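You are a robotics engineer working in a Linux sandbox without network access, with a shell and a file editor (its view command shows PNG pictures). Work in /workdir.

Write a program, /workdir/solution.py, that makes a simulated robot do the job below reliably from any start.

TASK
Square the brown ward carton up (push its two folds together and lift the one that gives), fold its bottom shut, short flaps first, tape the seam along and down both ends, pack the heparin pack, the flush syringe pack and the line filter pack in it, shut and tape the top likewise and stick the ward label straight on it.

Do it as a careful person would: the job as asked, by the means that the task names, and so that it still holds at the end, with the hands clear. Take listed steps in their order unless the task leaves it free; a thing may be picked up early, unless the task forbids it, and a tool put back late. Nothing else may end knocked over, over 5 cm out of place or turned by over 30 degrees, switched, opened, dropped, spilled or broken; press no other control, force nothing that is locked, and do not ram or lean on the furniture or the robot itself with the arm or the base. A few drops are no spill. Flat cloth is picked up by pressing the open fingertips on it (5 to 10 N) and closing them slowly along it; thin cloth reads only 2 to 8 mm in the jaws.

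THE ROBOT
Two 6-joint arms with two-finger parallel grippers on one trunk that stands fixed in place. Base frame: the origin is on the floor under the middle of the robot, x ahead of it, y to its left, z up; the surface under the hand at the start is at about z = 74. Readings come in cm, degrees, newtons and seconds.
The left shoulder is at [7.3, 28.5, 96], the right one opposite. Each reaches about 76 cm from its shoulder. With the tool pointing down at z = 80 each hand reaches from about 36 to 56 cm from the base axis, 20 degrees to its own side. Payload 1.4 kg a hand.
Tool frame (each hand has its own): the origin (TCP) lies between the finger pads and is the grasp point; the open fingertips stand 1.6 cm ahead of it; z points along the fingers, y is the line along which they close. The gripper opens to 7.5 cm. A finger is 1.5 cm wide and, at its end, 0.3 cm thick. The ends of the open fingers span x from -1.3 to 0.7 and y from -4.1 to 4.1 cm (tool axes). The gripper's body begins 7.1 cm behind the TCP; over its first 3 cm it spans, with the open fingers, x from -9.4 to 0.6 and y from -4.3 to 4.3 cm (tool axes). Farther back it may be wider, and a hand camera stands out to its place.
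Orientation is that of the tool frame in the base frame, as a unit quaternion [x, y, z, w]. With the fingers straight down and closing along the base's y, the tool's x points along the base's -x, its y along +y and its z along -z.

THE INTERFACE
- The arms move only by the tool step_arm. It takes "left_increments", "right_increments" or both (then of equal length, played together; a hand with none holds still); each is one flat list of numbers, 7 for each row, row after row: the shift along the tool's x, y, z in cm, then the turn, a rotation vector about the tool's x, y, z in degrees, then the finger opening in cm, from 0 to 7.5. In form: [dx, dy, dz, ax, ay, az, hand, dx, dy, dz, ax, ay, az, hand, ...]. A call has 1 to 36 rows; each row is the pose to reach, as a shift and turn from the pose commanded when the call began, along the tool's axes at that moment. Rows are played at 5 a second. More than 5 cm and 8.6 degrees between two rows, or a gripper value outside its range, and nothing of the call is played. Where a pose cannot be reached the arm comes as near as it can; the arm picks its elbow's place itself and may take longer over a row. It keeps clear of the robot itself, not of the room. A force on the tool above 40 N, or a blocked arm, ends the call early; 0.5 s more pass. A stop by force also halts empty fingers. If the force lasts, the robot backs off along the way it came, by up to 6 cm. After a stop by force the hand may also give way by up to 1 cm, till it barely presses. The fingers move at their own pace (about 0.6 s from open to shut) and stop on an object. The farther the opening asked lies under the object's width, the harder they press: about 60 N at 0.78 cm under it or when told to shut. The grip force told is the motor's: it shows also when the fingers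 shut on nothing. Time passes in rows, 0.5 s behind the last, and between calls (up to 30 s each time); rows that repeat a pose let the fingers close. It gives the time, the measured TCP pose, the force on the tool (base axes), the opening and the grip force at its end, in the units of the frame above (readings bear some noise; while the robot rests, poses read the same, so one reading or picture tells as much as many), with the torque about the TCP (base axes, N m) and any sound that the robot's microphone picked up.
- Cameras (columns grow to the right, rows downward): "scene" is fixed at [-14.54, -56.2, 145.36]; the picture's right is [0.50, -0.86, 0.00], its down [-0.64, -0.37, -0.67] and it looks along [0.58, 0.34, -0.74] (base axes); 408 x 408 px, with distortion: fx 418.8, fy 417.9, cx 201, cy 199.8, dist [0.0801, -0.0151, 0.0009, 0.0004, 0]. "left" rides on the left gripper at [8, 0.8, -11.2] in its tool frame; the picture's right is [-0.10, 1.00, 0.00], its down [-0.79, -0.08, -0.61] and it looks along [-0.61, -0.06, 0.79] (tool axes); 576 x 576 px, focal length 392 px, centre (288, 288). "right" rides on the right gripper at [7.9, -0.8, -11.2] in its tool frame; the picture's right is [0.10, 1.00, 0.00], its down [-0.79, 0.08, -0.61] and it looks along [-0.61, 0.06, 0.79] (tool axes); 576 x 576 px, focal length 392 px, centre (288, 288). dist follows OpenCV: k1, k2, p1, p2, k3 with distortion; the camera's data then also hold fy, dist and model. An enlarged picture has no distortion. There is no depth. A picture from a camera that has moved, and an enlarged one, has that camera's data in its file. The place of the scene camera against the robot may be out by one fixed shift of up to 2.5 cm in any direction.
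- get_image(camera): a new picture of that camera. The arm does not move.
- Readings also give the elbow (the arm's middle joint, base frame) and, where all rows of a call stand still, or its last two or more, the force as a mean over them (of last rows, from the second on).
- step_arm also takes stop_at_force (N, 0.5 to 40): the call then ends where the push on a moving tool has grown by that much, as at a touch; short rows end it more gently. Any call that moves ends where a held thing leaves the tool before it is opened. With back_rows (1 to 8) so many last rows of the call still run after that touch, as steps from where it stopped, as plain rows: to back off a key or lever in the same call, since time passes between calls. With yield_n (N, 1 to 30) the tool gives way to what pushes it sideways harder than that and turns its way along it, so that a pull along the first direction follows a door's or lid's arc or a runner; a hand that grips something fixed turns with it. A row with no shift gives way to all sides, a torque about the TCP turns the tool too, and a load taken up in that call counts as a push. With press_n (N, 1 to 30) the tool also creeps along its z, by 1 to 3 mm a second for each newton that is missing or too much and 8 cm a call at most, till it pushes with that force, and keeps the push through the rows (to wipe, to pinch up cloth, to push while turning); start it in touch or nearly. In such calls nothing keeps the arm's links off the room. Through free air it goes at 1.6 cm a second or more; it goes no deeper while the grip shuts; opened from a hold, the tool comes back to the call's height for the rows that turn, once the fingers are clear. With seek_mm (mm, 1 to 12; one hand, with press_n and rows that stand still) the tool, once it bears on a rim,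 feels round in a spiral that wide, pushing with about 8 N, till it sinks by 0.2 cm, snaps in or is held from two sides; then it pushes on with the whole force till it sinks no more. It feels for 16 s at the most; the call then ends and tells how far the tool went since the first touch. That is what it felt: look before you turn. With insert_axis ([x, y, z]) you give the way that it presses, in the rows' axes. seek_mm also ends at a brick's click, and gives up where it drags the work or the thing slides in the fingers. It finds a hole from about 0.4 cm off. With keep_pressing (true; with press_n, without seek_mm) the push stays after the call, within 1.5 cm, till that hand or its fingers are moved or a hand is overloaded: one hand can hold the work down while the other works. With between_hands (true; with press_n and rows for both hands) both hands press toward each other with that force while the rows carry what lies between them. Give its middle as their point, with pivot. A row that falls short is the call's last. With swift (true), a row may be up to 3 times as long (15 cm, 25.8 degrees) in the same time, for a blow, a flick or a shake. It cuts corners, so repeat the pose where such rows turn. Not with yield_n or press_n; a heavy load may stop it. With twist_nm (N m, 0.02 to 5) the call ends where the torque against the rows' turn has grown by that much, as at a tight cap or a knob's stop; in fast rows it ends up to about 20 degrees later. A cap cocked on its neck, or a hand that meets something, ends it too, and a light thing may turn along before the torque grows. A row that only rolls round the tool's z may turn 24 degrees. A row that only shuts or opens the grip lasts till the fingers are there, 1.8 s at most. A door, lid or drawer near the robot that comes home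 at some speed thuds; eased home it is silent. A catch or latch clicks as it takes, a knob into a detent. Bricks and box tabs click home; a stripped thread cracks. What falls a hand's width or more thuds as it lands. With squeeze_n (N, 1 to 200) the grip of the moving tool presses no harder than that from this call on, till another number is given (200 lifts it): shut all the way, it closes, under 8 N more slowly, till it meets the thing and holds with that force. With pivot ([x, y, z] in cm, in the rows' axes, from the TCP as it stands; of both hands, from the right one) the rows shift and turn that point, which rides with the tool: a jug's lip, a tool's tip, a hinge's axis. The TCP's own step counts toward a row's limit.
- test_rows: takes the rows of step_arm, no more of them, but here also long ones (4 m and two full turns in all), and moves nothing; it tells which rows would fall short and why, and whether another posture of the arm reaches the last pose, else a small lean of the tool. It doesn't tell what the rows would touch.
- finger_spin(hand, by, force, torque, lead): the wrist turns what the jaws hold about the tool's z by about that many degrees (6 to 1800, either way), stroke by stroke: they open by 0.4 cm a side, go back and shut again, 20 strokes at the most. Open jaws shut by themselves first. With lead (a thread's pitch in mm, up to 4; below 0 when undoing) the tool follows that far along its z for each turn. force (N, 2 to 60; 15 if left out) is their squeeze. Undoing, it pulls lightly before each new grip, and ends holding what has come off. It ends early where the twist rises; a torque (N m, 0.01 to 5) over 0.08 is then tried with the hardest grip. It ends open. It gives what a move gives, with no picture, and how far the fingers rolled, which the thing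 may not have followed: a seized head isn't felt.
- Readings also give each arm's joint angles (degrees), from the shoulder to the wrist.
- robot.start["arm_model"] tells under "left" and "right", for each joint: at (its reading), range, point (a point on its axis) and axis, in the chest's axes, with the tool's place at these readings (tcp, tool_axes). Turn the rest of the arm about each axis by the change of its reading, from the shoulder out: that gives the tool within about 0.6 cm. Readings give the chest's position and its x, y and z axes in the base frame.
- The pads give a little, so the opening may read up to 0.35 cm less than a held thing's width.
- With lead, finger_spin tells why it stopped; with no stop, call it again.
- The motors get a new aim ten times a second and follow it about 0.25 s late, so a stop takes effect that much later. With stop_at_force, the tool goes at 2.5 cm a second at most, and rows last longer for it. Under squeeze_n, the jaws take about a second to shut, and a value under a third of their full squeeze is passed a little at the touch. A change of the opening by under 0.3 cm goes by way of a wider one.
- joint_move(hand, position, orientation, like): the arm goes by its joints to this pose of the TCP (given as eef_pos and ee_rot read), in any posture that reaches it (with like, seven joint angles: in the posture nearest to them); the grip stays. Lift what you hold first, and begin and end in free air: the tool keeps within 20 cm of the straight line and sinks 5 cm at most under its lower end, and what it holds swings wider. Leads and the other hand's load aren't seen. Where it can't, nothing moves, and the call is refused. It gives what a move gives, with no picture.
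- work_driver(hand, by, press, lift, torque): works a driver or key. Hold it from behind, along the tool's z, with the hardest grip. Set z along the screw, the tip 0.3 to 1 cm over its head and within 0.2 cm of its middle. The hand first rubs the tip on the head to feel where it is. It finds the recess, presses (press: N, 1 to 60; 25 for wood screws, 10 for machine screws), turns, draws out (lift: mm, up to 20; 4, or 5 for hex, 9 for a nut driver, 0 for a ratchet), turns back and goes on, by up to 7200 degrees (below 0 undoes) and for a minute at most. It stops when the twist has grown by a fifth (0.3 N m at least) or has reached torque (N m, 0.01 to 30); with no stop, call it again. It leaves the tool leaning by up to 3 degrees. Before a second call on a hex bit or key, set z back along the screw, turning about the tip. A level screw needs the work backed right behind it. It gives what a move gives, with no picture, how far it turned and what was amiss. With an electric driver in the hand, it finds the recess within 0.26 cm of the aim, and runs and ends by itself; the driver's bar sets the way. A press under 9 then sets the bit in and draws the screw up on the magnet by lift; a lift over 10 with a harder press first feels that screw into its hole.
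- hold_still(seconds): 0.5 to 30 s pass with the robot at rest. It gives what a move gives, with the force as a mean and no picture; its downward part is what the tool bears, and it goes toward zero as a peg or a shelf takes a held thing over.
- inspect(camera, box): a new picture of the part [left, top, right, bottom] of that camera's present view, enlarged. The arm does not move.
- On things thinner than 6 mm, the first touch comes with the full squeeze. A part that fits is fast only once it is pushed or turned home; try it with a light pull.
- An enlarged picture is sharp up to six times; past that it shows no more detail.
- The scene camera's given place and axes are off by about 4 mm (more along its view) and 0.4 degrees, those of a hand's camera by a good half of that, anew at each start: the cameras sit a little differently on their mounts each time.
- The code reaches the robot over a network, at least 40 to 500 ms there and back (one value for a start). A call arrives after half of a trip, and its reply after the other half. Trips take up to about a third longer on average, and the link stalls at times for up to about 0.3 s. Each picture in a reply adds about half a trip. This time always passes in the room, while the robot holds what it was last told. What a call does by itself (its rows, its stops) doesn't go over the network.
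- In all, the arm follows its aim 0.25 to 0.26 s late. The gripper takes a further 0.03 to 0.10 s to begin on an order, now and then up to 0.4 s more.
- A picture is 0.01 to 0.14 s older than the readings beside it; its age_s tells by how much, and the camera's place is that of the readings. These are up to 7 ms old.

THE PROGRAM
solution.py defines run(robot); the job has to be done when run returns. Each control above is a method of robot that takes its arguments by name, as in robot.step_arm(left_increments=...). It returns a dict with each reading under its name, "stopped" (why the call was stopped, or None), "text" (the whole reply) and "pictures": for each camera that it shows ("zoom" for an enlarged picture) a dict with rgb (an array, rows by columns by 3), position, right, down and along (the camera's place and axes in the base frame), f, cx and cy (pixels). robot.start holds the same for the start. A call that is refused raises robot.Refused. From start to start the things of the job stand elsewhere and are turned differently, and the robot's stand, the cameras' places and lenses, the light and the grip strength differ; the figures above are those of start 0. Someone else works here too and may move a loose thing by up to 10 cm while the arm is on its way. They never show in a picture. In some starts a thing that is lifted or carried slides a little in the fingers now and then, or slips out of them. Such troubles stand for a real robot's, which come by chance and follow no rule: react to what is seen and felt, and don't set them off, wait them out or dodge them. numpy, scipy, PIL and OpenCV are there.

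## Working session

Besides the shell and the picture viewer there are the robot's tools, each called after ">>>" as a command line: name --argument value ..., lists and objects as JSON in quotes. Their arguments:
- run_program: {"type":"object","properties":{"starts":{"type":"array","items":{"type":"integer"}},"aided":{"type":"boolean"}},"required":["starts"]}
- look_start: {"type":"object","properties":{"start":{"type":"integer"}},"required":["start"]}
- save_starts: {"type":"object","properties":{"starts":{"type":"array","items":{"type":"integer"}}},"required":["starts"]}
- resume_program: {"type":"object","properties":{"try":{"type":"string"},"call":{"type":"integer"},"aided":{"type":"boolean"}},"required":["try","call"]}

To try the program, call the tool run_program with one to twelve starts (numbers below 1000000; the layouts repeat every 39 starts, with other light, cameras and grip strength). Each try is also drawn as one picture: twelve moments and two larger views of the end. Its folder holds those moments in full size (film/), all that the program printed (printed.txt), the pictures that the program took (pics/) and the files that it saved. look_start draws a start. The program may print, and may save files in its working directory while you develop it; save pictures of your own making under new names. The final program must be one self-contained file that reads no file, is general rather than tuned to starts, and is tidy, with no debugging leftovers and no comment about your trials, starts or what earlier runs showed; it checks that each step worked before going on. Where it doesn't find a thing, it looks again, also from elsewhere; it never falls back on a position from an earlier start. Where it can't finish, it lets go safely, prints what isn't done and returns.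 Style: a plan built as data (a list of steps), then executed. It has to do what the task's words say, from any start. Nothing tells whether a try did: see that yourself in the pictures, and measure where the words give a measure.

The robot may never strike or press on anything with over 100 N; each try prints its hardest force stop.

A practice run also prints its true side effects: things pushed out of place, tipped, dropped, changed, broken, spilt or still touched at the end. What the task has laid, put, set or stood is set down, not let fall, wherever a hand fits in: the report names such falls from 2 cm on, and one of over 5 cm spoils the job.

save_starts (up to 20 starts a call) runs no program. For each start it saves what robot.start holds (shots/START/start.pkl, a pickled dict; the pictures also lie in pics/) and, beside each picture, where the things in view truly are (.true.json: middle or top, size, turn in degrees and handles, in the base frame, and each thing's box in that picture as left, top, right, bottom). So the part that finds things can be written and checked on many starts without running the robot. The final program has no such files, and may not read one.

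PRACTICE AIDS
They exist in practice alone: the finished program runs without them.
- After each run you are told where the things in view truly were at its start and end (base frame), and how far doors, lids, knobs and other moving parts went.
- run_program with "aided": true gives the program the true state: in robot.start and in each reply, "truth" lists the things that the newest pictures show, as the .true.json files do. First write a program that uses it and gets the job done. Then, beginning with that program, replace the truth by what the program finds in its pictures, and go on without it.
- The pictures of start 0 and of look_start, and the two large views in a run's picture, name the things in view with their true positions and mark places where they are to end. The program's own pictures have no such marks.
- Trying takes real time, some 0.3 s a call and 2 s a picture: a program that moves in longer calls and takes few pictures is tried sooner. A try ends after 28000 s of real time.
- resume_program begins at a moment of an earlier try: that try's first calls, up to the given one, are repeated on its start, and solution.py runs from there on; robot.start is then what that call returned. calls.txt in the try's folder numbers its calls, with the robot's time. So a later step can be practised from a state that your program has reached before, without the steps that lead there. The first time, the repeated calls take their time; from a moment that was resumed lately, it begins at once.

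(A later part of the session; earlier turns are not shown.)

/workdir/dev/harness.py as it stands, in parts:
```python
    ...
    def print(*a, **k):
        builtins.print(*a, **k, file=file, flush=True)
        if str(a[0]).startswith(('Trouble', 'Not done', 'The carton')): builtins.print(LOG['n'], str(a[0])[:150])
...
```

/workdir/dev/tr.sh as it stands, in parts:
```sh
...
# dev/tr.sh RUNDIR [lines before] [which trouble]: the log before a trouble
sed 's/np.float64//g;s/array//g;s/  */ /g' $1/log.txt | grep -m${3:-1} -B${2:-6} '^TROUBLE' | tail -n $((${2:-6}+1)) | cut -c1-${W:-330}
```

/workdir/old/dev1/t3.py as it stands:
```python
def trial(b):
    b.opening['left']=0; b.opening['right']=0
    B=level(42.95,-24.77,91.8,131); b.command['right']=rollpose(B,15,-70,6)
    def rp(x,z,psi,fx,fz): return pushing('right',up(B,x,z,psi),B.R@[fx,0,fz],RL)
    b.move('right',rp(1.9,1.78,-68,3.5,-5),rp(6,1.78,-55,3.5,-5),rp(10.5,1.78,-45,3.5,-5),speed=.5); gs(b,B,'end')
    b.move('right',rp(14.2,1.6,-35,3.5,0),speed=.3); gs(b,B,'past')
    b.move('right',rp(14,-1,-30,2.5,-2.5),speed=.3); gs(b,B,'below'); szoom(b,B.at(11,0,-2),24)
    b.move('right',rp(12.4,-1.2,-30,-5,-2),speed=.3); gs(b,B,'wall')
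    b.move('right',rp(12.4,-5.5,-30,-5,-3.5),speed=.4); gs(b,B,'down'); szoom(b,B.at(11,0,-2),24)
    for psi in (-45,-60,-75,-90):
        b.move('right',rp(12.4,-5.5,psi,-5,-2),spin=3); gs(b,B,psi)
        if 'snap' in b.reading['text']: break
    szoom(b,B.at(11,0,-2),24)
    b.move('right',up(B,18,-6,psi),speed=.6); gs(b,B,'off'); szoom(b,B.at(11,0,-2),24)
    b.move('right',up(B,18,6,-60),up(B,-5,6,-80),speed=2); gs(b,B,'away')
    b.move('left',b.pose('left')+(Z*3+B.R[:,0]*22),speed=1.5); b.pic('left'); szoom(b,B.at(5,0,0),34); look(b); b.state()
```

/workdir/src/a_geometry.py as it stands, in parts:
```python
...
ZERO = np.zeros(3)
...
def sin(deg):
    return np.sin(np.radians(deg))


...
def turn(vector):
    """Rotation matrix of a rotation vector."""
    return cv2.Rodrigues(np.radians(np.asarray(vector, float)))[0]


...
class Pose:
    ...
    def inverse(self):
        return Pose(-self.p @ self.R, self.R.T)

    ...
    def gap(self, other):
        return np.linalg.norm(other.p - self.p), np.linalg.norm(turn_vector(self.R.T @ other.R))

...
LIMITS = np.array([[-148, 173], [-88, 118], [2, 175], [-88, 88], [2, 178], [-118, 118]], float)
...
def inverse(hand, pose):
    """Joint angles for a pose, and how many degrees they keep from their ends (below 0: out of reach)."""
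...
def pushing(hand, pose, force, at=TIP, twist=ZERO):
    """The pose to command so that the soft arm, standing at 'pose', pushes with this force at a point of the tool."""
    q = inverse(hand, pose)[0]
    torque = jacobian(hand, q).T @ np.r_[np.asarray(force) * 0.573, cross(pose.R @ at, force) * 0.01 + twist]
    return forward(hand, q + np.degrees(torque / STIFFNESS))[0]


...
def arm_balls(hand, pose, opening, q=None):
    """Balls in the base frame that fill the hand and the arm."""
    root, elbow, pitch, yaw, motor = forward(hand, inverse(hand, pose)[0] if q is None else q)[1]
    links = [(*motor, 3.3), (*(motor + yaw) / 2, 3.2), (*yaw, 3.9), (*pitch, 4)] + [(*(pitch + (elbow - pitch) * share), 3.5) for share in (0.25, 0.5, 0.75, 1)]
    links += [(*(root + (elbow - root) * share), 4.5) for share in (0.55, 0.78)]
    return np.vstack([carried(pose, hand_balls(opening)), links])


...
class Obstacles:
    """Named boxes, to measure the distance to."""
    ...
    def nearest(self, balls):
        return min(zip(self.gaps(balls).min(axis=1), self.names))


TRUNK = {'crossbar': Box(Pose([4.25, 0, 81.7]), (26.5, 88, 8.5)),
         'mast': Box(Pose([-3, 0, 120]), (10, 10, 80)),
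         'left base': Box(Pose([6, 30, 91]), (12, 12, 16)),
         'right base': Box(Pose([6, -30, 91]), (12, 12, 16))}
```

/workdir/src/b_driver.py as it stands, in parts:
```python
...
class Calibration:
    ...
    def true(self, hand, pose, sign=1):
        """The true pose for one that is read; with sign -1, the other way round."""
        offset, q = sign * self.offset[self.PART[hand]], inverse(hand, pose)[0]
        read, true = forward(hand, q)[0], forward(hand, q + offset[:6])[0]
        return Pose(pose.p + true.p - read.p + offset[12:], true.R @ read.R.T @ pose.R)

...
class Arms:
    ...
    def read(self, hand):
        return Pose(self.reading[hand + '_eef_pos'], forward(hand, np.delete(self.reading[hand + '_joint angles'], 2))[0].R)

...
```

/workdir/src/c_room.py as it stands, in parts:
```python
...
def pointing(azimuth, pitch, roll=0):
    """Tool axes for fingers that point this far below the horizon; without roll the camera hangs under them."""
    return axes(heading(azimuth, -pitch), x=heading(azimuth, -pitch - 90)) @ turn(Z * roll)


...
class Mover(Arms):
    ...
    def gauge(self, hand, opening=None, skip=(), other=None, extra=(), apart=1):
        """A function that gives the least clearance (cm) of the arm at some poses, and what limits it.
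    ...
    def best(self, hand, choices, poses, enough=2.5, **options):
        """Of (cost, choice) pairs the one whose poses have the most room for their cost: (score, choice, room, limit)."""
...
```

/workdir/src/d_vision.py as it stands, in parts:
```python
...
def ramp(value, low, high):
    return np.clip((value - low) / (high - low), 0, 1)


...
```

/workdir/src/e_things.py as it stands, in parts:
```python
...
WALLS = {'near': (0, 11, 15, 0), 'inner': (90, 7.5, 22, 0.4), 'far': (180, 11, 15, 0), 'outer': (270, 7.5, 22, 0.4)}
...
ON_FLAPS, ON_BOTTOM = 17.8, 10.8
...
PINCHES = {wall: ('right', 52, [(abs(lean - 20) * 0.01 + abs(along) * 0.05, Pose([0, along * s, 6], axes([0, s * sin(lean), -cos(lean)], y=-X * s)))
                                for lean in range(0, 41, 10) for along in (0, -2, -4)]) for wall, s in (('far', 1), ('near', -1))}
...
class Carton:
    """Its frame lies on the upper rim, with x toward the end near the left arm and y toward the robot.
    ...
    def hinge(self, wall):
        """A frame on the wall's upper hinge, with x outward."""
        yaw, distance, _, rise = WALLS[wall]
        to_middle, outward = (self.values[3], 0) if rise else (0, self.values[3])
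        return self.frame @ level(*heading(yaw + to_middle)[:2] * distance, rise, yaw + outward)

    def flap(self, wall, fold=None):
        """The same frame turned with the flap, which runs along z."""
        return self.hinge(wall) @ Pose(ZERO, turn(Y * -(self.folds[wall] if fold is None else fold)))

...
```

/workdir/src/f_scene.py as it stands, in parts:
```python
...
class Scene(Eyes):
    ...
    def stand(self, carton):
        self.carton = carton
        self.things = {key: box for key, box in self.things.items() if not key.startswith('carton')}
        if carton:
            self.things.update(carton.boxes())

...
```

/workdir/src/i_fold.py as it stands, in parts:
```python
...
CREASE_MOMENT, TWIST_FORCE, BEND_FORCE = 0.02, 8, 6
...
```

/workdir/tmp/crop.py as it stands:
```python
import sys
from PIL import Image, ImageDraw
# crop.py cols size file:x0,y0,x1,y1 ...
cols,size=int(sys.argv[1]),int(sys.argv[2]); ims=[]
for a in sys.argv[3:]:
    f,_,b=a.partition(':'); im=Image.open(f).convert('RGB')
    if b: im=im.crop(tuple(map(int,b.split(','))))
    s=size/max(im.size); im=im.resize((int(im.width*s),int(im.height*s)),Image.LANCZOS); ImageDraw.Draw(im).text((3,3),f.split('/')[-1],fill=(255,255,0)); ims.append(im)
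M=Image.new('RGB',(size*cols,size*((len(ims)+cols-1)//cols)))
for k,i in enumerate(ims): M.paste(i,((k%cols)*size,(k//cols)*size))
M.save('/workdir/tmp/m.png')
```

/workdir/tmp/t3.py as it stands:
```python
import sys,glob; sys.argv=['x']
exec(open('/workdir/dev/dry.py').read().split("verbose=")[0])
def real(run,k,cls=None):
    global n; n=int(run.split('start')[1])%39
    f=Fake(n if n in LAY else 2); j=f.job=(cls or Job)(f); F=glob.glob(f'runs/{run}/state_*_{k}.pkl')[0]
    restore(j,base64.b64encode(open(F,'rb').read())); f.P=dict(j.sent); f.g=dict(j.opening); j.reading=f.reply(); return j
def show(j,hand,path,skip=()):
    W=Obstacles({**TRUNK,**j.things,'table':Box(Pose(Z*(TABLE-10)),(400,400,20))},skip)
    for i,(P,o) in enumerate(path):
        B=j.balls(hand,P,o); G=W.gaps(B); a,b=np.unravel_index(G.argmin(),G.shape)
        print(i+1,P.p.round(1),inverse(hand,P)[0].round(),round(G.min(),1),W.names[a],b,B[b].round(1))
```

```bash
cd /workdir; cat src/i_fold.py; sed -n '/^PINCHES/,/^$/p;/^WALLS/,/^$/p' src/e_things.py; grep -n "ON_FLAPS *=\|ON_FLAPS,.*=" src/*.py
```

```text
# ---------------------------------------------------------------- folding flaps

FOLD_RADIUS, SPRING_BACK, BEND = 5.6, 0.59, 108
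CREASE_MOMENT, TWIST_FORCE, BEND_FORCE = 0.02, 8, 6


class Folder(Squarer):
    def twist(self, wall, last=None):
        """Pinches a flap and turns it about its hinge while pressing down: a push would only shove the light carton along."""
        (hand, usual, grips), carton = PINCHES[wall], self.carton
        first, last, axis = carton.folds[wall], last or usual, -carton.hinge(wall).R[:, 1]

        def keys(grip):
            return [carton.flap(wall) @ grip @ Pose(Z * -6)] + [carton.flap(wall, fold) @ grip for fold in np.linspace(first, last, 4)]

        self.rest(OTHER[hand])
        grip = self.choose(hand, grips, keys, opening=0.5, skip=('carton' if hand == 'left' else wall + ' flap',), enough=1.5)
        self.arrive(hand, keys(grip)[0], 4)
        self.move(hand, keys(grip)[1], speed=1.5)
        if 0.1 < self.grip(hand, 0) < 0.6:
            peek(self, 'pinched', wall, grip.p, grip.R[:, 2])  #dev
            path = []
            for fold in np.linspace(first, last, 22):
                moment = max(0, CREASE_MOMENT * WALLS[wall][2] * ramp(fold - first, 0, 35) - TWIST_FORCE * grip.p[2] * sin(fold) / 100)
                path.append(pushing(hand, carton.flap(wall, fold) @ grip, -Z * TWIST_FORCE, ZERO, axis * moment))
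            self.move(hand, *path, *path[-1:] * DWELL)
            x, _, z = carton.hinge(wall).local(self.pose(hand).p)
            peek(self, 'twisted', round(bearing([z, -x])))  #dev
            self.stand(carton.folded(**{wall: SPRING_BACK * min(bearing([z, -x]), last, key=abs)}))
            self.move(hand, self.carton.flap(wall) @ grip, rows=8)
        self.grip(hand, 2.5)
        self.move(hand, self.command[hand] @ Pose(Z * -6), speed=2)
        self.find_carton(carton)

    def back_up(self, hand, wall):
        """Sets the shut fingertips against a wall, so that the carton cannot slide that way. Returns the way back."""
        hinge = self.carton.hinge(wall)
        choices = [(cost * 0.4 + R[:, 2] @ hinge.R[:, 0] * 2, placing(hinge.at(0.5, 0, -1.8), R, TIP))
                   for cost, R in postures(hand, hinge.p, range(-60, 61, 15), range(25, 96, 10), range(-90, 91, 30))]
        out = hinge.R[:, 0] * 3
        pose = self.choose(hand, choices, lambda pose: [pose + out * 0.4, pose + out], opening=0, enough=1, other=self.resting(OTHER[hand]))
        print('   backs', hinge.R.T @ pose.R[:, 2], hinge.R.T @ pose.R[:, 0])  #dev
        self.rest(OTHER[hand])
        self.arrive(hand, pose + out, 0)
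        self.move(hand, pose, speed=1)
        return pose + out

    def lean_on(self, hand, wall, way, folds, at, dwell=0):
        """Leads a fingertip along the way that a short flap takes through these angles, and presses on the flap as it goes."""
        first = self.carton.folds[wall]
        forces = np.interp(folds, (first, first + 20, max(80, first + 21), max(115, first + 22)), (0, BEND_FORCE, BEND_FORCE, 2.5))
        path = [pushing(hand, pose, self.carton.flap(wall, fold).R[:, 0] * -force, at) for pose, fold, force in zip(way, folds, forces)]
        self.move(hand, *path, *path[-1:] * (2 + dwell))

    def bend(self, wall):
        """The left hand's shut fingertips press the near flap down while the right ones back the carton up."""
        carton, hinge, first = self.carton, self.carton.hinge(wall), self.carton.folds[wall]
        folds = np.linspace(first - 20, BEND, 26)

        def poses(choice, folds):
            return [placing(carton.flap(wall, fold).at(0.4, choice[0], FOLD_RADIUS), choice[1], TIP) for fold in folds]

        backing = self.back_up('right', 'far')
        choices = [(cost * 0.4 + abs(R[:, 2] @ hinge.R[:, 0] + 0.6) * 2 + abs(along) * 0.4, (along, R)) for along in (0, -2, 2)
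                   for cost, R in postures('left', hinge.p, range(-60, 61, 15), range(25, 96, 10), range(-90, 91, 30))]
        choice = self.choose('left', choices, lambda choice: poses(choice, folds[::5]), opening=0, skip=(wall + ' flap',), enough=1.5)
        self.arrive('left', *poses(choice, [first - 32]), 0)
        self.lean_on('left', wall, poses(choice, folds), folds, TIP, DWELL)
        peek(self, 'bent', wall, choice[0], hinge.local(self.pose('left').at(TIP)))  #dev
        self.stand(carton.folded(**{wall: SPRING_BACK * BEND}))
        self.move('left', *poses(choice, np.linspace(BEND, 50, 8)), *[pose + Z * 3 for pose in poses(choice, [50])])
        self.move('right', backing)
        self.find_carton(*[carton.folded(**{wall: fold}) for fold in np.arange(first, 50, 12)])

    def crease(self, wall, last):
        """The open right hand comes down astride a short wall, one finger on the flap, and squeezes the flap toward the wall."""
        carton, hinge, first, s = self.carton, self.carton.hinge(wall), self.carton.folds[wall], 1 if wall == 'far' else -1
        folds, inner = np.linspace(min(first, 70) - 20, 122, 26), TIP + Y * s * (OPEN / 2 + 0.15)

        def poses(choice, folds):
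            leans = np.interp(folds, (30, 110), choice[1:])
            return [placing(carton.flap(wall, fold).at(0.2, choice[0] * s, np.interp(fold, (90, 122), (5.2, 5.8))),
                            hinge.R @ axes([0, s * sin(lean), -cos(lean)], y=-X * s), inner) for fold, lean in zip(folds, leans)]

        backing = self.back_up('left', 'near') if first < 50 else self.rest('left')
        choices = [(abs(high - low) * 0.01 + abs(along) * 0.2, (along, high, low)) for along in np.arange(-4.5, 0.1, 0.5) for high in (0, 10, 20, 30) for low in (-4, 0, 4, 8, 12)]
        choice = self.choose('right', choices, lambda choice: poses(choice, folds[::5]), opening=OPEN, skip=(wall,), enough=1.2)
        way = poses(choice, folds)
        print('   crease', choice, self.gauge('right', OPEN, (wall,))(way))  #dev
        self.arrive('right', *poses(choice, [folds[0] - 10]), OPEN)
        self.lean_on('right', wall, way, folds, inner)
        depth = -hinge.local(self.pose('right').at(inner))[2]
        peek(self, 'astride', hinge.local(self.pose('right').at(inner)))  #dev
        gap = CARD + np.clip(depth, 2, 4) * np.tan(np.radians(180 - last))
        way[-1] += hinge.R[:, 0] * (CARD / 2 - gap / 2 - hinge.local(way[-1].p)[0])
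        self.move('right', way[-1])
        insist(self.play, {'right': [(way[-1], gap)] * DWELL}, squeeze_n=20)
        reached = min(last, 180 - bearing([min(depth, 4), self.width('right') - CARD])) * (depth > 2)
        done = reached > 128
        peek(self, 'creased', wall, round(gap, 2), self.width('right'), self.reading.get('right_finger_force'))  #dev
        insist(self.play, {'right': [(way[-1], opening) for opening in np.linspace(gap + 0.5, OPEN, 8)]})
        insist(self.move, 'right', *poses(choice, np.linspace(115, 40, 8)), speed=1.2)
        if backing:
            self.move('left', backing)
        self.stand(carton.folded(**{wall: SPRING_BACK * reached if done else 60}))
        self.find_carton(*[carton.folded(**{wall: fold}) for fold in np.arange(min(first, 49), 50, 12) if not done])
        # The long flaps hide a short one that is folded this far, so what the fingers felt counts.
        self.stand(self.carton.folded(**{wall: SPRING_BACK * reached if done else min(self.carton.folds[wall], 60)}))

    def work_flap(self, wall, least, action, *arguments):
        """Repeats an action until the flap rests folded by at least this angle."""
        for _ in range(4):
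            if self.carton.folds[wall] < least:
                action(wall, *arguments)
        if self.carton.folds[wall] < least:
            raise Trouble('the %s flap does not fold' % wall)

    def start_flap(self, wall):
        """Twists a short flap in. If it stays up, a long flap may lean into its way: that one is bent outward."""
        self.twist(wall)
        if self.carton.folds[wall] < 15:
            self.twist(max('outer', 'inner', key=self.carton.folds.get), -16)

    def fold_short_flaps(self, crease):
        for wall in ('far', 'near'):
            self.work_flap(wall, 15, self.start_flap)
        self.work_flap('far', 72, self.crease, crease)
        self.work_flap('near', 52, self.bend)
        self.work_flap('near', 72, self.crease, crease)

    def fold_long_flaps(self):
        for wall in ('outer', 'inner'):
            self.work_flap(wall, 38, self.twist)

    def presses(self, hand, spots):
        """Poses, with their costs, in which a hand's shut fingertips stand just over one of these spots of the carton."""
        frame = self.carton.frame
        return [(cost + 0.15 * k, placing(frame.at(spot) + Z * 1.2, R, TIP)) for k, spot in enumerate(spots)
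                for cost, R in postures(hand, frame.p, np.arange(-60, 31, 10) * SIDE[hand], range(20, 71, 10), range(-90, 91, 30))]

    def hold_down(self, hand, spots, force, **options):
        """A hand's shut fingertips press on the carton, at one of these spots. Returns their pose."""
        pose = self.choose(hand, self.presses(hand, spots), lambda pose: [pose], opening=0, enough=1.5, **options) - Z * 1.2
        frame = self.carton.frame  #dev
        print('   hold', frame.local(pose.at(TIP)), frame.R.T @ pose.R[:, 2], self.gauge(hand, 0, **options)([pose + Z * 1.2]))  #dev
        self.travel(hand, pose + Z * 2.5 - pose.R[:, 2] * 1.5, 0)
        self.settle(hand, tries=1)
        self.move(hand, pose + Z * 0.5, speed=0.8)
        with suppress(Trouble):
            self.move(hand, pushing(hand, pose, force), speed=0.8)
        return pose

    def let_go(self, hand, pose):
        self.move(hand, pose + Z, pose + Z * 2.5 - pose.R[:, 2] * 3, speed=1.2)
WALLS = {'near': (0, 11, 15, 0), 'inner': (90, 7.5, 22, 0.4), 'far': (180, 11, 15, 0), 'outer': (270, 7.5, 22, 0.4)}
FLAP, CARD = 7.5, 0.35
ON_FLAPS, ON_BOTTOM = 17.8, 10.8
# For each flap: the hand that twists it in, how far, and its grips in the flap's frame with their costs.
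PINCHES = {wall: ('right', 52, [(abs(lean - 20) * 0.01 + abs(along) * 0.05, Pose([0, along * s, 6], axes([0, s * sin(lean), -cos(lean)], y=-X * s)))
PINCHES = {wall: ('right', 52, [(abs(lean - 20) * 0.01 + abs(along) * 0.05, Pose([0, along * s, 6], axes([0, s * sin(lean), -cos(lean)], y=-X * s)))
                                for lean in range(0, 41, 10) for along in (0, -2, -4)]) for wall, s in (('far', 1), ('near', -1))}
                                for lean in range(0, 41, 10) for along in (0, -2, -4)]) for wall, s in (('far', 1), ('near', -1))}
PINCHES.update({wall: ('left', 83, [(abs(pitch - 15) * 0.02, Pose([0, -9.3 * s, 5.8], turn(Z * -90 * s) @ pointing(180, pitch)))
PINCHES.update({wall: ('left', 83, [(abs(pitch - 15) * 0.02, Pose([0, -9.3 * s, 5.8], turn(Z * -90 * s) @ pointing(180, pitch)))
                                    for pitch in range(0, 41, 5)]) for wall, s in (('inner', 1), ('outer', -1))})
                                    for pitch in range(0, 41, 5)]) for wall, s in (('inner', 1), ('outer', -1))})


src/e_things.py:164:ON_FLAPS, ON_BOTTOM = 17.8, 10.8
```

```bash
cd /workdir; for n in 18 17 12; do echo "--$n"; sed 's/np.float64//g;s/array//g;s/  */ /g' runs/093_start$n/log.txt | sed -n '/== 12/,/== 13/p' | sed 's/ [lrb]\[[^]]*\]//g; s/[bflr]bf=90 //g' | cut -c1-200 | head -24; done
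```

```text
--18
== 12 fold_short_flaps #574 402s cpu 86 
#581 pinched outer [0. 9.3 5.8] [-0. -0.94 -0.34] [50.0, -21.5, 79.5] -74.0 90 btf=-1 ftf=-1 ltf=81 lw=87 rtf=81 rw=87
#584 twisted 85 [51.4, -20.5, 79.5] -66.0 90 btf=-1 ftf=81 ltf=90 lw=90 rtf=89 rw=90
 carton [ 45. -23.6 114.7 -0.7 83.8 0.4 82.4 45.1] 241 0.88 ('miss', ([ 0.6, -0.1, 1. ]), 'ftf=46 ltf=87 lw=90 rtf=86 rw=90')
 carton [ 45. -23.6 114.9 -1.1 84.1 0.1 82.3 -1.5] 162 0.61 ('miss', ([ 0.6, -0.1, 1.2]), 'ftf=46 ltf=87 lw=90 rtf=86 rw=90')
#598 pinched inner [ 0. -9.3 5.8] [ 0. 0.97 -0.26] [51.7, -20.5, 79.5] -67.0 90 ftf=46 ltf=87 lw=90 rtf=86 rw=90
#601 twisted 58 [53.7, -22.5, 81.7] -64.0 77 btf=53 ftf=47 ltf=87 lw=90 rtf=87 rw=90
 carton [ 44.9 -23.9 112.7 -0.4 85.1 28.8 83.2 45.1] 264 0.98 ('miss', ([ 0.7, -0.1, 1.2]), 'btf=29 ftf=46 ltf=87 lw=90 rtf=86 rw=90')
#615 pinched inner [ 0. -9.3 5.8] [ 0. 0.97 -0.26] [51.4, -21.0, 79.5] -69.0 90 btf=29 ftf=46 ltf=87 lw=90 rtf=86 rw=90
#618 twisted 57 [53.6, -23.0, 81.5] -66.0 76 btf=53 ftf=46 ltf=87 lw=90 rtf=87 rw=90
 carton [ 44.6 -24.2 111.4 -0.3 85.6 28.9 83.7 45.2] 238 0.97 ('miss', ([ 0.6, -0. , 1. ]), 'btf=29 ftf=46 ltf=87 lw=90 rtf=86 rw=90')
#632 pinched inner [ 0. -9.3 5.8] [ 0. 0.97 -0.26] [51.2, -21.5, 79.5] -70.0 90 btf=29 ftf=46 ltf=87 lw=90 rtf=86 rw=90
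#635 twisted 58 [53.4, -23.5, 81.6] -67.0 77 btf=53 ftf=47 ltf=87 lw=90 rtf=87 rw=90
 carton [ 44.4 -24.5 110.5 0.7 85.8 29.4 83.7 45. ] 259 0.96 ('miss', ([ 0.6, -0. , 1.7]), 'btf=29 ftf=46 ltf=87 lw=90 rtf=86 rw=90')
#649 pinched inner [ 0. -9.3 5.8] [ 0. 0.97 -0.26] [51.1, -21.9, 79.5] -71.0 90 btf=29 ftf=46 ltf=87 lw=90 rtf=86 rw=90
#652 twisted 58 [53.3, -24.0, 81.6] -69.0 77 btf=53 ftf=47 ltf=87 lw=90 rtf=88 rw=90
 carton [ 44.5 -24.8 109.3 0.6 86. 29.6 83.9 45. ] 243 0.95 ('miss', ([ 0.7, -0.1, 1.6]), 'btf=29 ftf=46 ltf=87 lw=90 rtf=86 rw=90')
Trouble while trying to fold the top's long flaps: the inner flap does not fold
TROUBLE 659 Trouble ['fold_long_flaps:1702', 'work_flap:1685']
 carton [ 44.5 -24.9 109.1 0.6 85.1 28.8 83.5 58.8] 234 0.97 ('miss', ([ 0.7, -0.2, 1.4]), 'btf=29 ftf=46 ltf=87 lw=90 rtf=86 rw=90')
#671 pinched inner [ 0. -9.3 5.8] [ 0. 0.97 -0.26] [51.2, -22.4, 79.5] -72.0 90 btf=29 ftf=46 ltf=87 lw=90 rtf=86 rw=90
#674 twisted 58 [53.3, -24.4, 81.6] -70.0 77 btf=53 ftf=47 ltf=87 lw=89 rtf=88 rw=89
 carton [ 44.2 -25.3 108.1 0.8 85.8 29.8 83.7 58.8] 230 0.97 ('miss', ([ 0.6, -0.2, 1.5]), 'btf=29 ftf=46 ltf=87 lw=89 rtf=86 rw=89')
#687 pinched inner [ 0. -9.3 5.8] [ 0. 0.97 -0.26] [50.9, -22.8, 79.5] -73.0 90 btf=30 ftf=46 ltf=87 lw=89 rtf=86 rw=89
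--17
== 12 fold_short_flaps #645 318s cpu 134 
#652 pinched outer [0. 9.3 5.8] [-0. -0.77 -0.64] [48.9, -13.4, 79.5] -74.0 90 btf=-1 ftf=-2 ltf=81 lw=87 rtf=78 rw=87
Trouble while trying to fold the top's long flaps: stopped in row 24 (left hand): the force on the tool passed its limit at 40 N (the readings are from after the stop); the commanded pose is now the m
TROUBLE 653 Trouble ['fold_long_flaps:1702', 'work_flap:1683', 'twist:1595', 'move:411', 'play:376']
 carton [ 30.4 -11.2 146.9 4.2 88.1 5.3 79.7 8.1] 60 0.2 ('miss', ([ 0.4, -0.4, 20.4]), 'ftf=-11 ltf=80 lw=89 rtf=77 rw=89')
 carton [ 31. -12.7 158.6 16.1 82.6 3. 80.1 7.6] 103 0.18 ('miss', ([-4.2, 4.1, 32.1]), 'ftf=-13 ltf=80 lw=89 rtf=77 rw=89')
 carton [ 31.3 -8.7 139.8 -1. 82.2 -6.8 83.1 4.2] 86 0.14 ('miss', ([ 3.4, -10.9, 27. ]), 'ftf=-12 ltf=80 lw=89 rtf=77 rw=90')
Trouble while trying to fold the top's long flaps: the carton is not standing where it was
TROUBLE 669 Trouble ['find_carton:1217']
 ! 670 ['heard: thud']
 carton [ 32.6 0.3 105. 1.8 78.3 -3.4 77.8 -0.2] 203 0.91 
Trouble while trying to fold the top's long flaps: no room for the left hand (reach)
TROUBLE 678 Trouble ['fold_long_flaps:1702', 'work_flap:1683', 'twist:1586', 'choose:540']
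Not done: fold the top's long flaps; tape the top; stick the label on; put the tape gun back; clear the hands
--12
== 12 fold_short_flaps #692 275s cpu 113 
#697 pinched outer [0. 9.3 5.8] [-0. -0.77 -0.64] [48.8, -20.2, 79.5] -83.0 90 ftf=-3 ltf=81 lw=91 rtf=82
#700 twisted 70 [48.5, -20.9, 82.2] -82.0 98 btf=-79 ftf=73 ltf=88 lw=90 rtf=89 rw=90
 carton [ 40.8 -21.3 99.2 -0.9 78.6 1.8 82.3 41.3] 178 0.64 ('miss', ([-0.1, 0. , -0.3]), 'btf=-45 ftf=40 ltf=86 lw=90 rtf=86 rw=90')
 carton [ 41.4 -21. 109.6 -5.8 79.3 -2.6 80.7 -2.8] 114 0.4 ('miss', ([ 0.5, 0.3, 10.1]), 'btf=-45 ftf=40 ltf=86 lw=90 rtf=86 rw=90')
 carton [ 40.8 -21.3 99.2 -0.7 79.2 2.3 82.8 41.4] 373 0.63 ('miss', ([-0.1, -0. , -0.4]), 'btf=-45 ftf=40 ltf=86 lw=90 rtf=86 rw=90')
 carton [ 41.1 -21.3 113.1 -8. 78.7 -1.4 81.4 -0.1] 194 0.34 ('miss', ([ 0.2, -0. , 13.6]), 'btf=-45 ftf=40 ltf=86 lw=90 rtf=86 rw=90')
 carton [ 40.7 -21.4 99.2 -0.9 80.1 -4.7 82.9 41.7] 404 0.71 ('miss', ([-0.2, -0.1, -0.3]), 'btf=-45 ftf=40 ltf=86 lw=90 rtf=86 rw=90')
 carton [ 40.9 -21.4 104.3 -3.4 79.8 -2.4 82.1 -2.5] 223 0.4 ('miss', ([-0.1, -0.1, 4.7]), 'btf=-45 ftf=40 ltf=86 lw=90 rtf=86 rw=90')
Trouble while trying to fold the top's long flaps: the carton is not standing where it was
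TROUBLE 717 Trouble ['fold_long_flaps:1702', 'work_flap:1683', 'twist:1602', 'find_carton:1217']
 carton [ 40.9 -21.2 99.6 -1. 80.8 3.6 83.3 41.4] 180 0.65 ('miss', ([-0.1, 0.1, 0.1]), 'btf=-45 ftf=40 ltf=86 lw=90 rtf=86 rw=90')
 carton [ 40.4 -21.3 98.2 0.5 82.1 -43.8 80.3 39.5] 656 0.84 ('miss', ([-0.5, -0. , -1.3]), 'btf=-45 ftf=40 ltf=86 lw=90 rtf=86 rw=90')
#734 pinched inner [ 0. -9.3 5.8] [ 0. 0.97 -0.26] [48.6, -20.0, 79.5] -80.0 90 btf=-43 ftf=40 ltf=86 lw=90 rtf=86
#737 twisted 83 [48.8, -20.0, 79.5] -80.0 90 btf=82 ftf=40 ltf=89 lw=90 rtf=89 rw=90
 carton [ 40.7 -21.3 99.4 -0.2 84.9 47.7 82.7 40.2] 213 0.85 ('miss', ([-0.5, -0.1, -0.3]), 'btf=47 ftf=40 ltf=87 lw=90 rtf=86 rw=90')
 carton [ 40.8 -21.3 99.4 -0.2 84.8 -37.5 82.3 40.5] 156 0.47 ('miss', ([-0.4, -0. , -0.3]), 'btf=47 ftf=40 ltf=87 lw=90 rtf=86 rw=90')
== 13 fold_long_flaps #744 158s cpu 126 
```

```bash
cd /workdir; cat > tmp/t4.py <<'E'
exec(open('/workdir/tmp/t3.py').read())
for run,wall,vals in (('093_start18','inner',[45,-23.6,114.7,-.7,83.8,.4,82.4,45.1]),('093_start17','outer',None),('093_start12','outer',None),('093_start20','outer',None),('093_start20','inner',None)):
    j=real(run,13)
    if vals: j.stand(Carton(vals,ON_BOTTOM))
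    carton=j.carton; print(run,wall,carton.values,j.turn_site,j.site)
    hand,last,grips=PINCHES[wall]; first=carton.folds[wall]; axis=-carton.hinge(wall).R[:,1]
    keys=lambda grip:[carton.flap(wall) @ grip @ Pose(Z * -6)] + [carton.flap(wall, fold) @ grip for fold in np.linspace(first, last, 4)]
    sc,grip,room,lim=j.best(hand,grips,keys,opening=.5,skip=('carton',),enough=1.5); print(grip.R[:,2],room,lim)
    for fold in np.linspace(first,last,6):
        moment = max(0, CREASE_MOMENT * WALLS[wall][2] * ramp(fold - first, 0, 35) - TWIST_FORCE * grip.p[2] * sin(fold) / 100)
        P0=carton.flap(wall, fold) @ grip; P=pushing(hand, P0, -Z * TWIST_FORCE, ZERO, axis * moment)
        W=Obstacles({**TRUNK,**j.things},(wall+' flap',)); 
        print(round(fold),inverse(hand,P0)[0].round(),round(inverse(hand,P0)[1]),round(inverse(hand,j.calibration.true(hand,P,-1))[1]),np.round(P0.gap(P),1),W.nearest(arm_balls(hand,P0,.3)))
print(LIMITS.T)
E
OMP_NUM_THREADS=1 python3 tmp/t4.py 2>&1 | sed 's/np.float64//g'; for n in 18 17 12; do ls runs/093_start$n/pics | grep "scene.png" | tail -22 | tr '\n' ' '; echo; done; grep -h "twisted" runs/09[23]_start*/log.txt | awk '{print $3}' | sort -n | uniq -c | tr '\n' ';'
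```

```text
093_start18 inner [ 45.  -23.6 114.7  -0.7  83.8   0.4  82.4  45.1] [ 42.5 -25.5 108. ] [ 41. -24. 124.]
[ 0.    0.97 -0.26] 2.900334524047971 arm
0 [ 57.  31. 116. -42.  82.  -2.] 46 52 [4.1 8.4] ((5.177982608716832), 'left base')
17 [ 52.  33. 114. -42.  73.  13.] 46 51 [3.9 8.2] ((4.849918506553426), 'carton near flap')
33 [ 47.  37. 112. -45.  64.  28.] 43 48 [3.6 7.8] ((3.490404750820362), 'carton outer flap')
50 [ 43.  44. 109. -52.  57.  45.] 36 41 [3.2 6.9] ((1.315790943362389), 'carton outer flap')
66 [ 41.  52. 106. -60.  52.  63.] 28 32 [2.8 6. ] ((0.028358622120618904), 'carton outer flap')
83 [ 39.  61. 103. -71.  49.  82.] 17 21 [2.7 5.6] ((-0.11265088760810826), 'carton near flap')
093_start17 outer [ 42.72 -15.04 106.98   2.23  81.94  -1.3   79.61  -2.41] [ 42.5 -16.5 108. ] [ 39.5 -16.5 124. ]
[-0.   -0.77 -0.64] 0.4799046364982633 crossbar
-2 [ 32.  34.  86.  19.  58. -28.] 56 60 [2.4 5.2] ((4.694574186693319), 'carton near flap')
15 [ 38.  26. 102.   3.  72. -34.] 70 72 [2.9 6.1] ((4.452834720784757), 'carton near flap')
32 [ 44.  23. 115. -15.  86. -42.] 60 59 [3.3 6.8] ((3.784501839335321), 'carton near flap')
49 [ 50.  25. 125. -35.  98. -52.] 50 49 [3.6 7.5] ((0.45087076390034486), 'carton inner flap')
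66 [ 55.  35. 131. -60. 108. -66.] 28 34 [3.5 7.4] ((-0.7196378120250635), 'carton inner flap')
83 [ 57.  51. 130. -85. 114. -83.] 3 9 [3.3 7.2] ((-0.6422140145407524), 'carton near flap')
093_start12 outer [ 40.8  -20.89  96.04  -1.08  78.93  -0.01  79.68  -2.91] [ 39.5 -24.   96. ] [ 39.5 -22.5 124. ]
[-0.   -0.77 -0.64] 1.7195960295733546 crossbar
-3 [ 37.  49.  60.  33.  54. -33.] 33 33 [2.3 5. ] ((3.5373065344574712), 'left base')
14 [ 42.  37.  84.  12.  67. -38.] 65 65 [2.9 6. ] ((4.249133497198829), 'carton near flap')
31 [ 47.  32. 101.  -9.  79. -46.] 72 72 [3.4 6.8] ((3.578675779453116), 'carton near flap')
49 [ 52.  32. 114. -31.  90. -56.] 57 61 [3.9 7.9] ((0.3832211465798765), 'carton inner flap')
66 [ 56.  40. 121. -55.  99. -68.] 33 40 [4.  8.2] ((-0.9186837506632675), 'carton inner flap')
83 [ 58.  53. 121. -79. 104. -84.] 9 16 [3.9 8.2] ((-0.7736417502113385), 'carton near flap')
093_start20 outer [ 40.56 -25.31 106.19   2.14  81.34  -2.48  79.29  -1.25] [ 41. -27. 108.] [ 41. -24. 124.]
[-0.   -0.97 -0.26] 1.1980503560217215 reach
-1 [ 40.  39. 101. -32.  57.  -9.] 55 55 [3.5 7.6] ((4.262961520736413), 'left base')
16 [ 45.  36. 108. -38.  66. -23.] 50 54 [3.9 8.1] ((4.491822134541236), 'left base')
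32 [ 49.  36. 114. -47.  74. -37.] 41 45 [4.1 8.4] ((4.030047597130728), 'carton near flap')
49 [ 53.  40. 118. -58.  81. -52.] 30 34 [4.4 9. ] ((2.8750724832532573), 'carton near flap')
66 [ 56.  47. 120. -70.  86. -67.] 18 23 [4.4 9.3] ((1.4365051189269198), 'carton near flap')
83 [ 58.  56. 118. -82.  89. -83.] 6 11 [4.4 9.3] ((-0.16213089122167568), 'carton near flap')
093_start20 inner [ 40.56 -25.31 106.19   2.14  81.34  -2.48  79.29  -1.25] [ 41. -27. 108.] [ 41. -24. 124.]
[ 0.    0.97 -0.26] 2.801151364458234 arm
-2 [ 60.  29. 119. -43.  77.  -6.] 45 50 [4.  8.4] ((5.130226417995483), 'carton near flap')
15 [ 54.  32. 116. -42.  67.   9.] 46 50 [3.7 8.1] ((4.813130699989449), 'carton near flap')
32 [ 49.  37. 112. -44.  58.  25.] 44 48 [3.3 7.7] ((4.035056959161316), 'carton near flap')
49 [ 45.  44. 109. -49.  51.  42.] 39 41 [2.9 6.4] ((2.8626028584238514), 'carton near flap')
66 [ 43.  52. 105. -58.  46.  61.] 30 32 [2.5 5.3] ((0.9667620920161265), 'carton outer flap')
83 [ 42.  61. 100. -69.  43.  81.] 19 21 [2.3 4.8] ((-0.22530184109930562), 'carton near flap')
[[-148.  -88.    2.  -88.    2. -118.]
 [ 173.  118.  175.   88.  178.  118.]]
655_scene.png 658_scene.png 672_scene.png 675_scene.png 689_scene.png 692_scene.png 711_scene.png 714_scene.png 727_scene.png 730_scene.png 744_scene.png 747_scene.png 760_scene.png 763_scene.png 783_scene.png 786_scene.png 799_scene.png 802_scene.png 815_scene.png 818_scene.png 831_scene.png 834_scene.png 
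235_scene.png 248_scene.png 251_scene.png 264_scene.png 287_scene.png 299_scene.png 319_scene.png 345_scene.png 355_scene.png 361_scene.png 370_scene.png 594_scene.png 604_scene.png 607_scene.png 620_scene.png 623_scene.png 638_scene.png 642_scene.png 658_scene.png 670_scene.png 674_scene.png 690_scene.png 
650_scene.png 659_scene.png 662_scene.png 675_scene.png 678_scene.png 693_scene.png 696_scene.png 713_scene.png 724_scene.png 727_scene.png 740_scene.png 743_scene.png 777_scene.png 780_scene.png 792_scene.png 814_scene.png 826_scene.png 845_scene.png 880_scene.png 884_scene.png 900_scene.png 904_scene.png 
      3 33;      2 35;      2 36;      1 47;      1 50;      3 51;      3 52;      7 53;     21 54;     20 55;      8 56;      5 57;     12 58;      5 59;      1 70;      2 78;      1 79;      2 80;      5 81;     14 82;      7 83;     11 84;     12 85;      7 86;      3 87;      2 88;      2 89;
```

```bash
cd /workdir; B=110,110,310,310; python3 tmp/crop.py 3 400 runs/093_start18/pics/672_scene.png:$B runs/093_start18/pics/675_scene.png:$B runs/093_start18/pics/692_scene.png:$B runs/093_start17/pics/690_scene.png runs/093_start12/pics/740_scene.png:$B runs/093_start12/pics/743_scene.png:$B; sed -n '/^def hand_balls/,/^def arm_balls/p;/^def pushing/,/^$/p' src/a_geometry.py
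```

```text
def pushing(hand, pose, force, at=TIP, twist=ZERO):
    """The pose to command so that the soft arm, standing at 'pose', pushes with this force at a point of the tool."""
    q = inverse(hand, pose)[0]
    torque = jacobian(hand, q).T @ np.r_[np.asarray(force) * 0.573, cross(pose.R @ at, force) * 0.01 + twist]
    return forward(hand, q + np.degrees(torque / STIFFNESS))[0]

def hand_balls(opening):
    """Balls (x, y, z, radius) in the tool frame that fill fingers, gripper and camera."""
    finger = [(-0.3, 0.15, 1.4, 0.2), (0.2, 0.3, 0, 0.4), (-1.2, 0.3, 0, 0.4), (0.1, 0.5, -2.7, 0.5), (-3, 0.6, -1.8, 0.6),
              (-5.2, 0.5, -3.2, 0.5), (-3, 1, -4, 1), (0, 0.6, -5.6, 0.6), (-8.8, 0.6, -6, 0.6), (-4.4, 1.1, -5.6, 1.2)]
    balls = [(x, s * (opening / 2 + y), z, r) for x, y, z, r in finger for s in (1, -1)]
    balls += [(x, y, -8.6, 1.6) for x in (-7.9, -4.4, -0.9) for y in (-2.8, 0, 2.8)]
    return np.array(balls + [(-4.4, 0, -12.5, 3.3), (2, 0, -11.8, 1.2), (5, 0, -11.8, 1.2), (8.7, 0, -12, 2)])


def carried(pose, balls):
    return np.column_stack([pose.at(balls[:, :3]), balls[:, 3]])


def arm_balls(hand, pose, opening, q=None):
```

View /workdir/tmp/m.png

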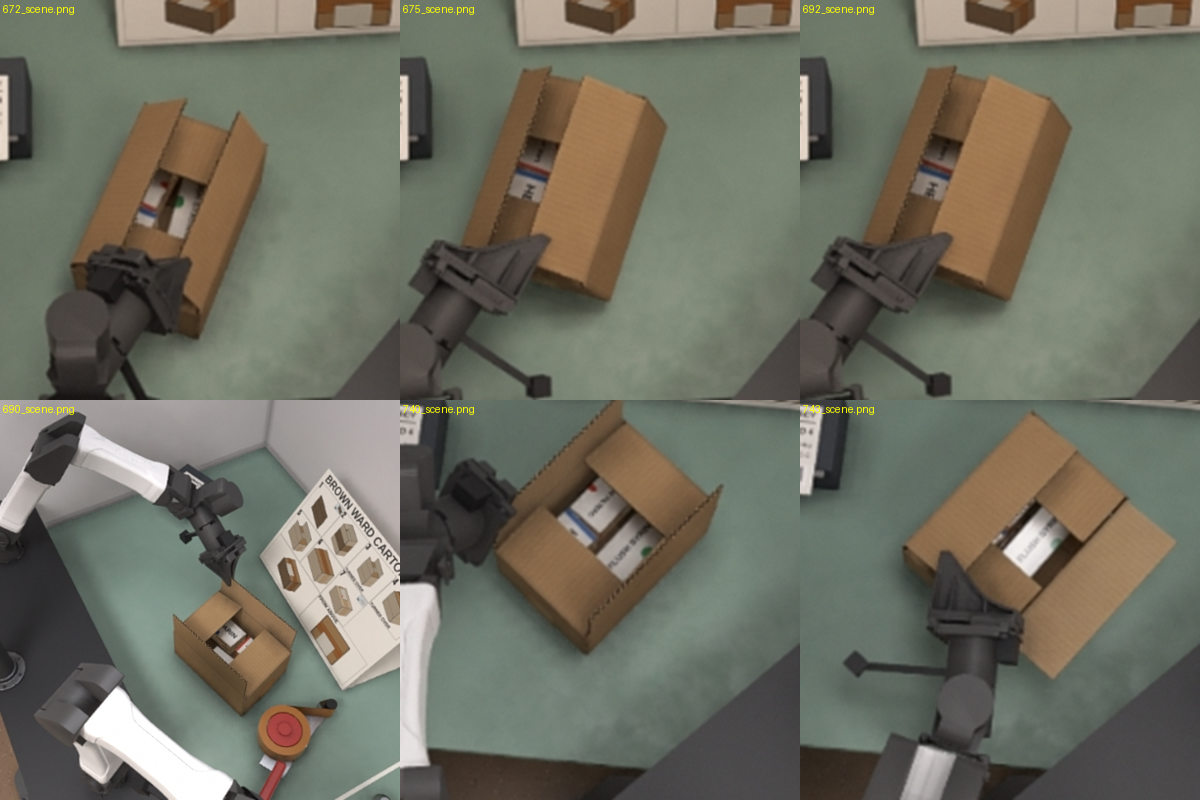

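```bash
cd /workdir; cat > tmp/t4.py <<'E'
exec(open('/workdir/tmp/t3.py').read())
j=real('093_start20',13); j.things={}; 
def G(wall,pitch,along,rad):
    s=1 if wall=='inner' else -1
    return Pose([0,-along*s,rad],turn(Z*-90*s)@pointing(180,pitch))
def room(place,H,wall,last,grips):
    c=Carton([*place,0,80,0,80,46*(wall=='inner')],H); j.stand(c)
    o='inner' if wall=='outer' else 'outer'
    g=j.gauge('left',.5,('wall','near','far',wall,'arm'))
    best=(-9,'',None)
    for k in grips:
        grip=G(wall,*k)
        r=g([c.flap(wall,f)@grip for f in np.linspace(last,0,6)]+[c.flap(wall)@grip@Pose(Z*-6)],best[0])
        if r[0]>best[0]: best=(r[0],r[1],k)
    return best
for H in (ON_BOTTOM,ON_FLAPS):
  for place in ([41,-24,124],[39.5,-16.5,124],[42.5,-24,108],[42.5,-16.5,108],[39.5,-24,96],[42.5,-24,96],[45,-23.6,115],[45,-24,108],[45,-18,108],[45,-18,96],[47,-18,102],[42.5,-24,116]):
    out=[]
    for wall,last,al in (('outer',83,(9.3,)),('outer',76,(9.3,)),('outer',76,(9.3,10)),('inner',83,(9.3,)),('inner',76,(9.3,10))):
        r=room(place,H,wall,last,list(product(range(0,41,5),al,(5.8,5))))
        out.append(f'{r[0]:.1f} {r[1][-10:]} {r[2]}')
    print(H,place,' | '.join(out))
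E
OMP_NUM_THREADS=1 python3 tmp/t4.py 2>&1 | sed 's/np.float64//g'; grep -h -B0 "pinched \(outer\|inner\)" runs/09[23]_start*/log.txt | awk '{print $3,$9,$10,$11}' | sed 's/l\[.*//' | sort | uniq -c | sort -k1 -n | tail -12
```

```text
10.8 [41, -24, 124] -0.1 crossbar (0, 9.3, 5) | 0.3 crossbar (0, 9.3, 5) | 0.3 crossbar (25, 10, 5.8) | 0.0 crossbar (0, 9.3, 5.8) | 0.0 outer flap (20, 10, 5.8)
10.8 [39.5, -16.5, 124] -1.5 crossbar (40, 9.3, 5) | -0.2 inner flap (25, 9.3, 5.8) | 0.0 crossbar (25, 10, 5) | -0.4 outer flap (30, 9.3, 5.8) | 0.0 outer flap (20, 10, 5.8)
10.8 [42.5, -24, 108] 1.4 reach (15, 9.3, 5) | 1.8 reach (10, 9.3, 5) | 2.0 reach (15, 10, 5) | 1.3 outer flap (0, 9.3, 5.8) | 1.6 outer flap (5, 10, 5)
10.8 [42.5, -16.5, 108] -0.3 reach (25, 9.3, 5) | 0.6 reach (20, 9.3, 5) | 0.6 reach (20, 9.3, 5) | 0.4 reach (5, 9.3, 5.8) | 1.1 outer flap (10, 10, 5)
10.8 [39.5, -24, 96] 1.1 reach (15, 9.3, 5) | 1.7 reach (10, 9.3, 5) | 1.8 reach (15, 10, 5) | 1.3 reach (0, 9.3, 5.8) | 1.6 outer flap (5, 10, 5)
10.8 [42.5, -24, 96] 1.8 reach (0, 9.3, 5) | 2.4 inner flap (10, 9.3, 5) | 2.4 inner flap (10, 9.3, 5) | 1.4 outer flap (0, 9.3, 5) | 1.7 outer flap (0, 10, 5.8)
10.8 [45, -23.6, 115] 1.5 inner flap (15, 9.3, 5.8) | 2.1 reach (10, 9.3, 5) | 2.2 inner flap (15, 10, 5) | 1.3 outer flap (0, 9.3, 5.8) | 1.6 outer flap (5, 10, 5)
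10.8 [45, -24, 108] 1.7 reach (10, 9.3, 5) | 2.4 inner flap (10, 9.3, 5) | 2.4 inner flap (10, 9.3, 5) | 1.4 outer flap (0, 9.3, 5) | 1.6 reach (0, 10, 5.8)
10.8 [45, -18, 108] 0.4 reach (20, 9.3, 5) | 1.2 reach (15, 9.3, 5) | 1.3 inner flap (20, 10, 5) | 0.9 outer flap (5, 9.3, 5) | 1.6 outer flap (5, 10, 5)
10.8 [45, -18, 96] 1.1 reach (0, 9.3, 5) | 1.8 reach (10, 9.3, 5) | 1.9 reach (15, 10, 5) | 1.3 outer flap (0, 9.3, 5.8) | 1.6 outer flap (5, 10, 5)
10.8 [47, -18, 102] 1.1 reach (15, 9.3, 5) | 1.8 reach (10, 9.3, 5) | 1.9 reach (15, 10, 5) | 1.3 outer flap (0, 9.3, 5.8) | 1.6 outer flap (5, 10, 5)
10.8 [42.5, -24, 116] 1.4 crossbar (15, 9.3, 5) | 1.7 reach (10, 9.3, 5.8) | 2.0 crossbar (15, 10, 5) | 0.9 outer flap (5, 9.3, 5) | 1.5 outer flap (5, 10, 5.8)
17.8 [41, -24, 124] 2.8 reach (5, 9.3, 5.8) | 3.3 inner flap (5, 9.3, 5) | 3.3 inner flap (5, 9.3, 5) | 1.3 outer flap (0, 9.3, 5.8) | 1.7 crossbar (0, 10, 5.8)
17.8 [39.5, -16.5, 124] 1.5 reach (15, 9.3, 5.8) | 2.0 reach (10, 9.3, 5.8) | 2.2 inner flap (15, 10, 5) | 0.6 reach (5, 9.3, 5.8) | 1.2 reach (5, 10, 5.8)
17.8 [42.5, -24, 108] 3.0 reach (5, 9.3, 5) | 3.3 inner flap (5, 9.3, 5) | 3.5 reach (5, 10, 5) | 1.4 outer flap (0, 9.3, 5) | 2.1 outer flap (0, 10, 5)
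17.8 [42.5, -16.5, 108] 1.5 inner flap (15, 9.3, 5.8) | 2.4 inner flap (10, 9.3, 5) | 2.4 inner flap (10, 9.3, 5) | 1.4 outer flap (0, 9.3, 5) | 2.1 reach (0, 10, 5)
17.8 [39.5, -24, 96] 3.0 reach (5, 9.3, 5) | 3.4 reach (0, 9.3, 5) | 3.6 reach (5, 10, 5) | 1.4 outer flap (0, 9.3, 5) | 2.1 outer flap (0, 10, 5)
17.8 [42.5, -24, 96] 3.6 left base (0, 9.3, 5) | 3.8 left base (0, 9.3, 5.8) | 3.9 left base (5, 10, 5) | 1.4 outer flap (0, 9.3, 5) | 2.1 outer flap (0, 10, 5)
17.8 [45, -23.6, 115] 3.2 reach (5, 9.3, 5) | 3.4 reach (0, 9.3, 5.8) | 3.7 reach (5, 10, 5.8) | 1.4 outer flap (0, 9.3, 5) | 2.1 outer flap (0, 10, 5)
17.8 [45, -24, 108] 3.4 reach (0, 9.3, 5) | 3.8 reach (0, 9.3, 5) | 4.0 inner flap (5, 10, 5) | 1.4 outer flap (0, 9.3, 5) | 2.1 outer flap (0, 10, 5)
17.8 [45, -18, 108] 2.4 reach (10, 9.3, 5) | 2.9 reach (5, 9.3, 5) | 3.1 inner flap (10, 10, 5) | 1.4 outer flap (0, 9.3, 5) | 2.1 outer flap (0, 10, 5)
17.8 [45, -18, 96] 3.2 reach (5, 9.3, 5) | 3.6 reach (0, 9.3, 5) | 3.8 reach (5, 10, 5) | 1.4 outer flap (0, 9.3, 5) | 2.1 outer flap (0, 10, 5)
17.8 [47, -18, 102] 3.1 reach (5, 9.3, 5) | 3.5 reach (0, 9.3, 5) | 3.7 reach (5, 10, 5) | 1.4 outer flap (0, 9.3, 5) | 2.1 outer flap (0, 10, 5)
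17.8 [42.5, -24, 116] 2.8 reach (5, 9.3, 5) | 3.3 inner flap (5, 9.3, 5) | 3.3 reach (5, 10, 5.8) | 1.4 outer flap (0, 9.3, 5) | 2.1 outer flap (0, 10, 5)
      1 inner 0. 0.94 -0.34]
      2 outer -0.42] 
      2 outer -0.64] 
      3 outer -0.34] 
      7 outer -0.5 ] 
     22 outer -0.26] 
     46 inner 0. 0.97 -0.26]
     82    
```

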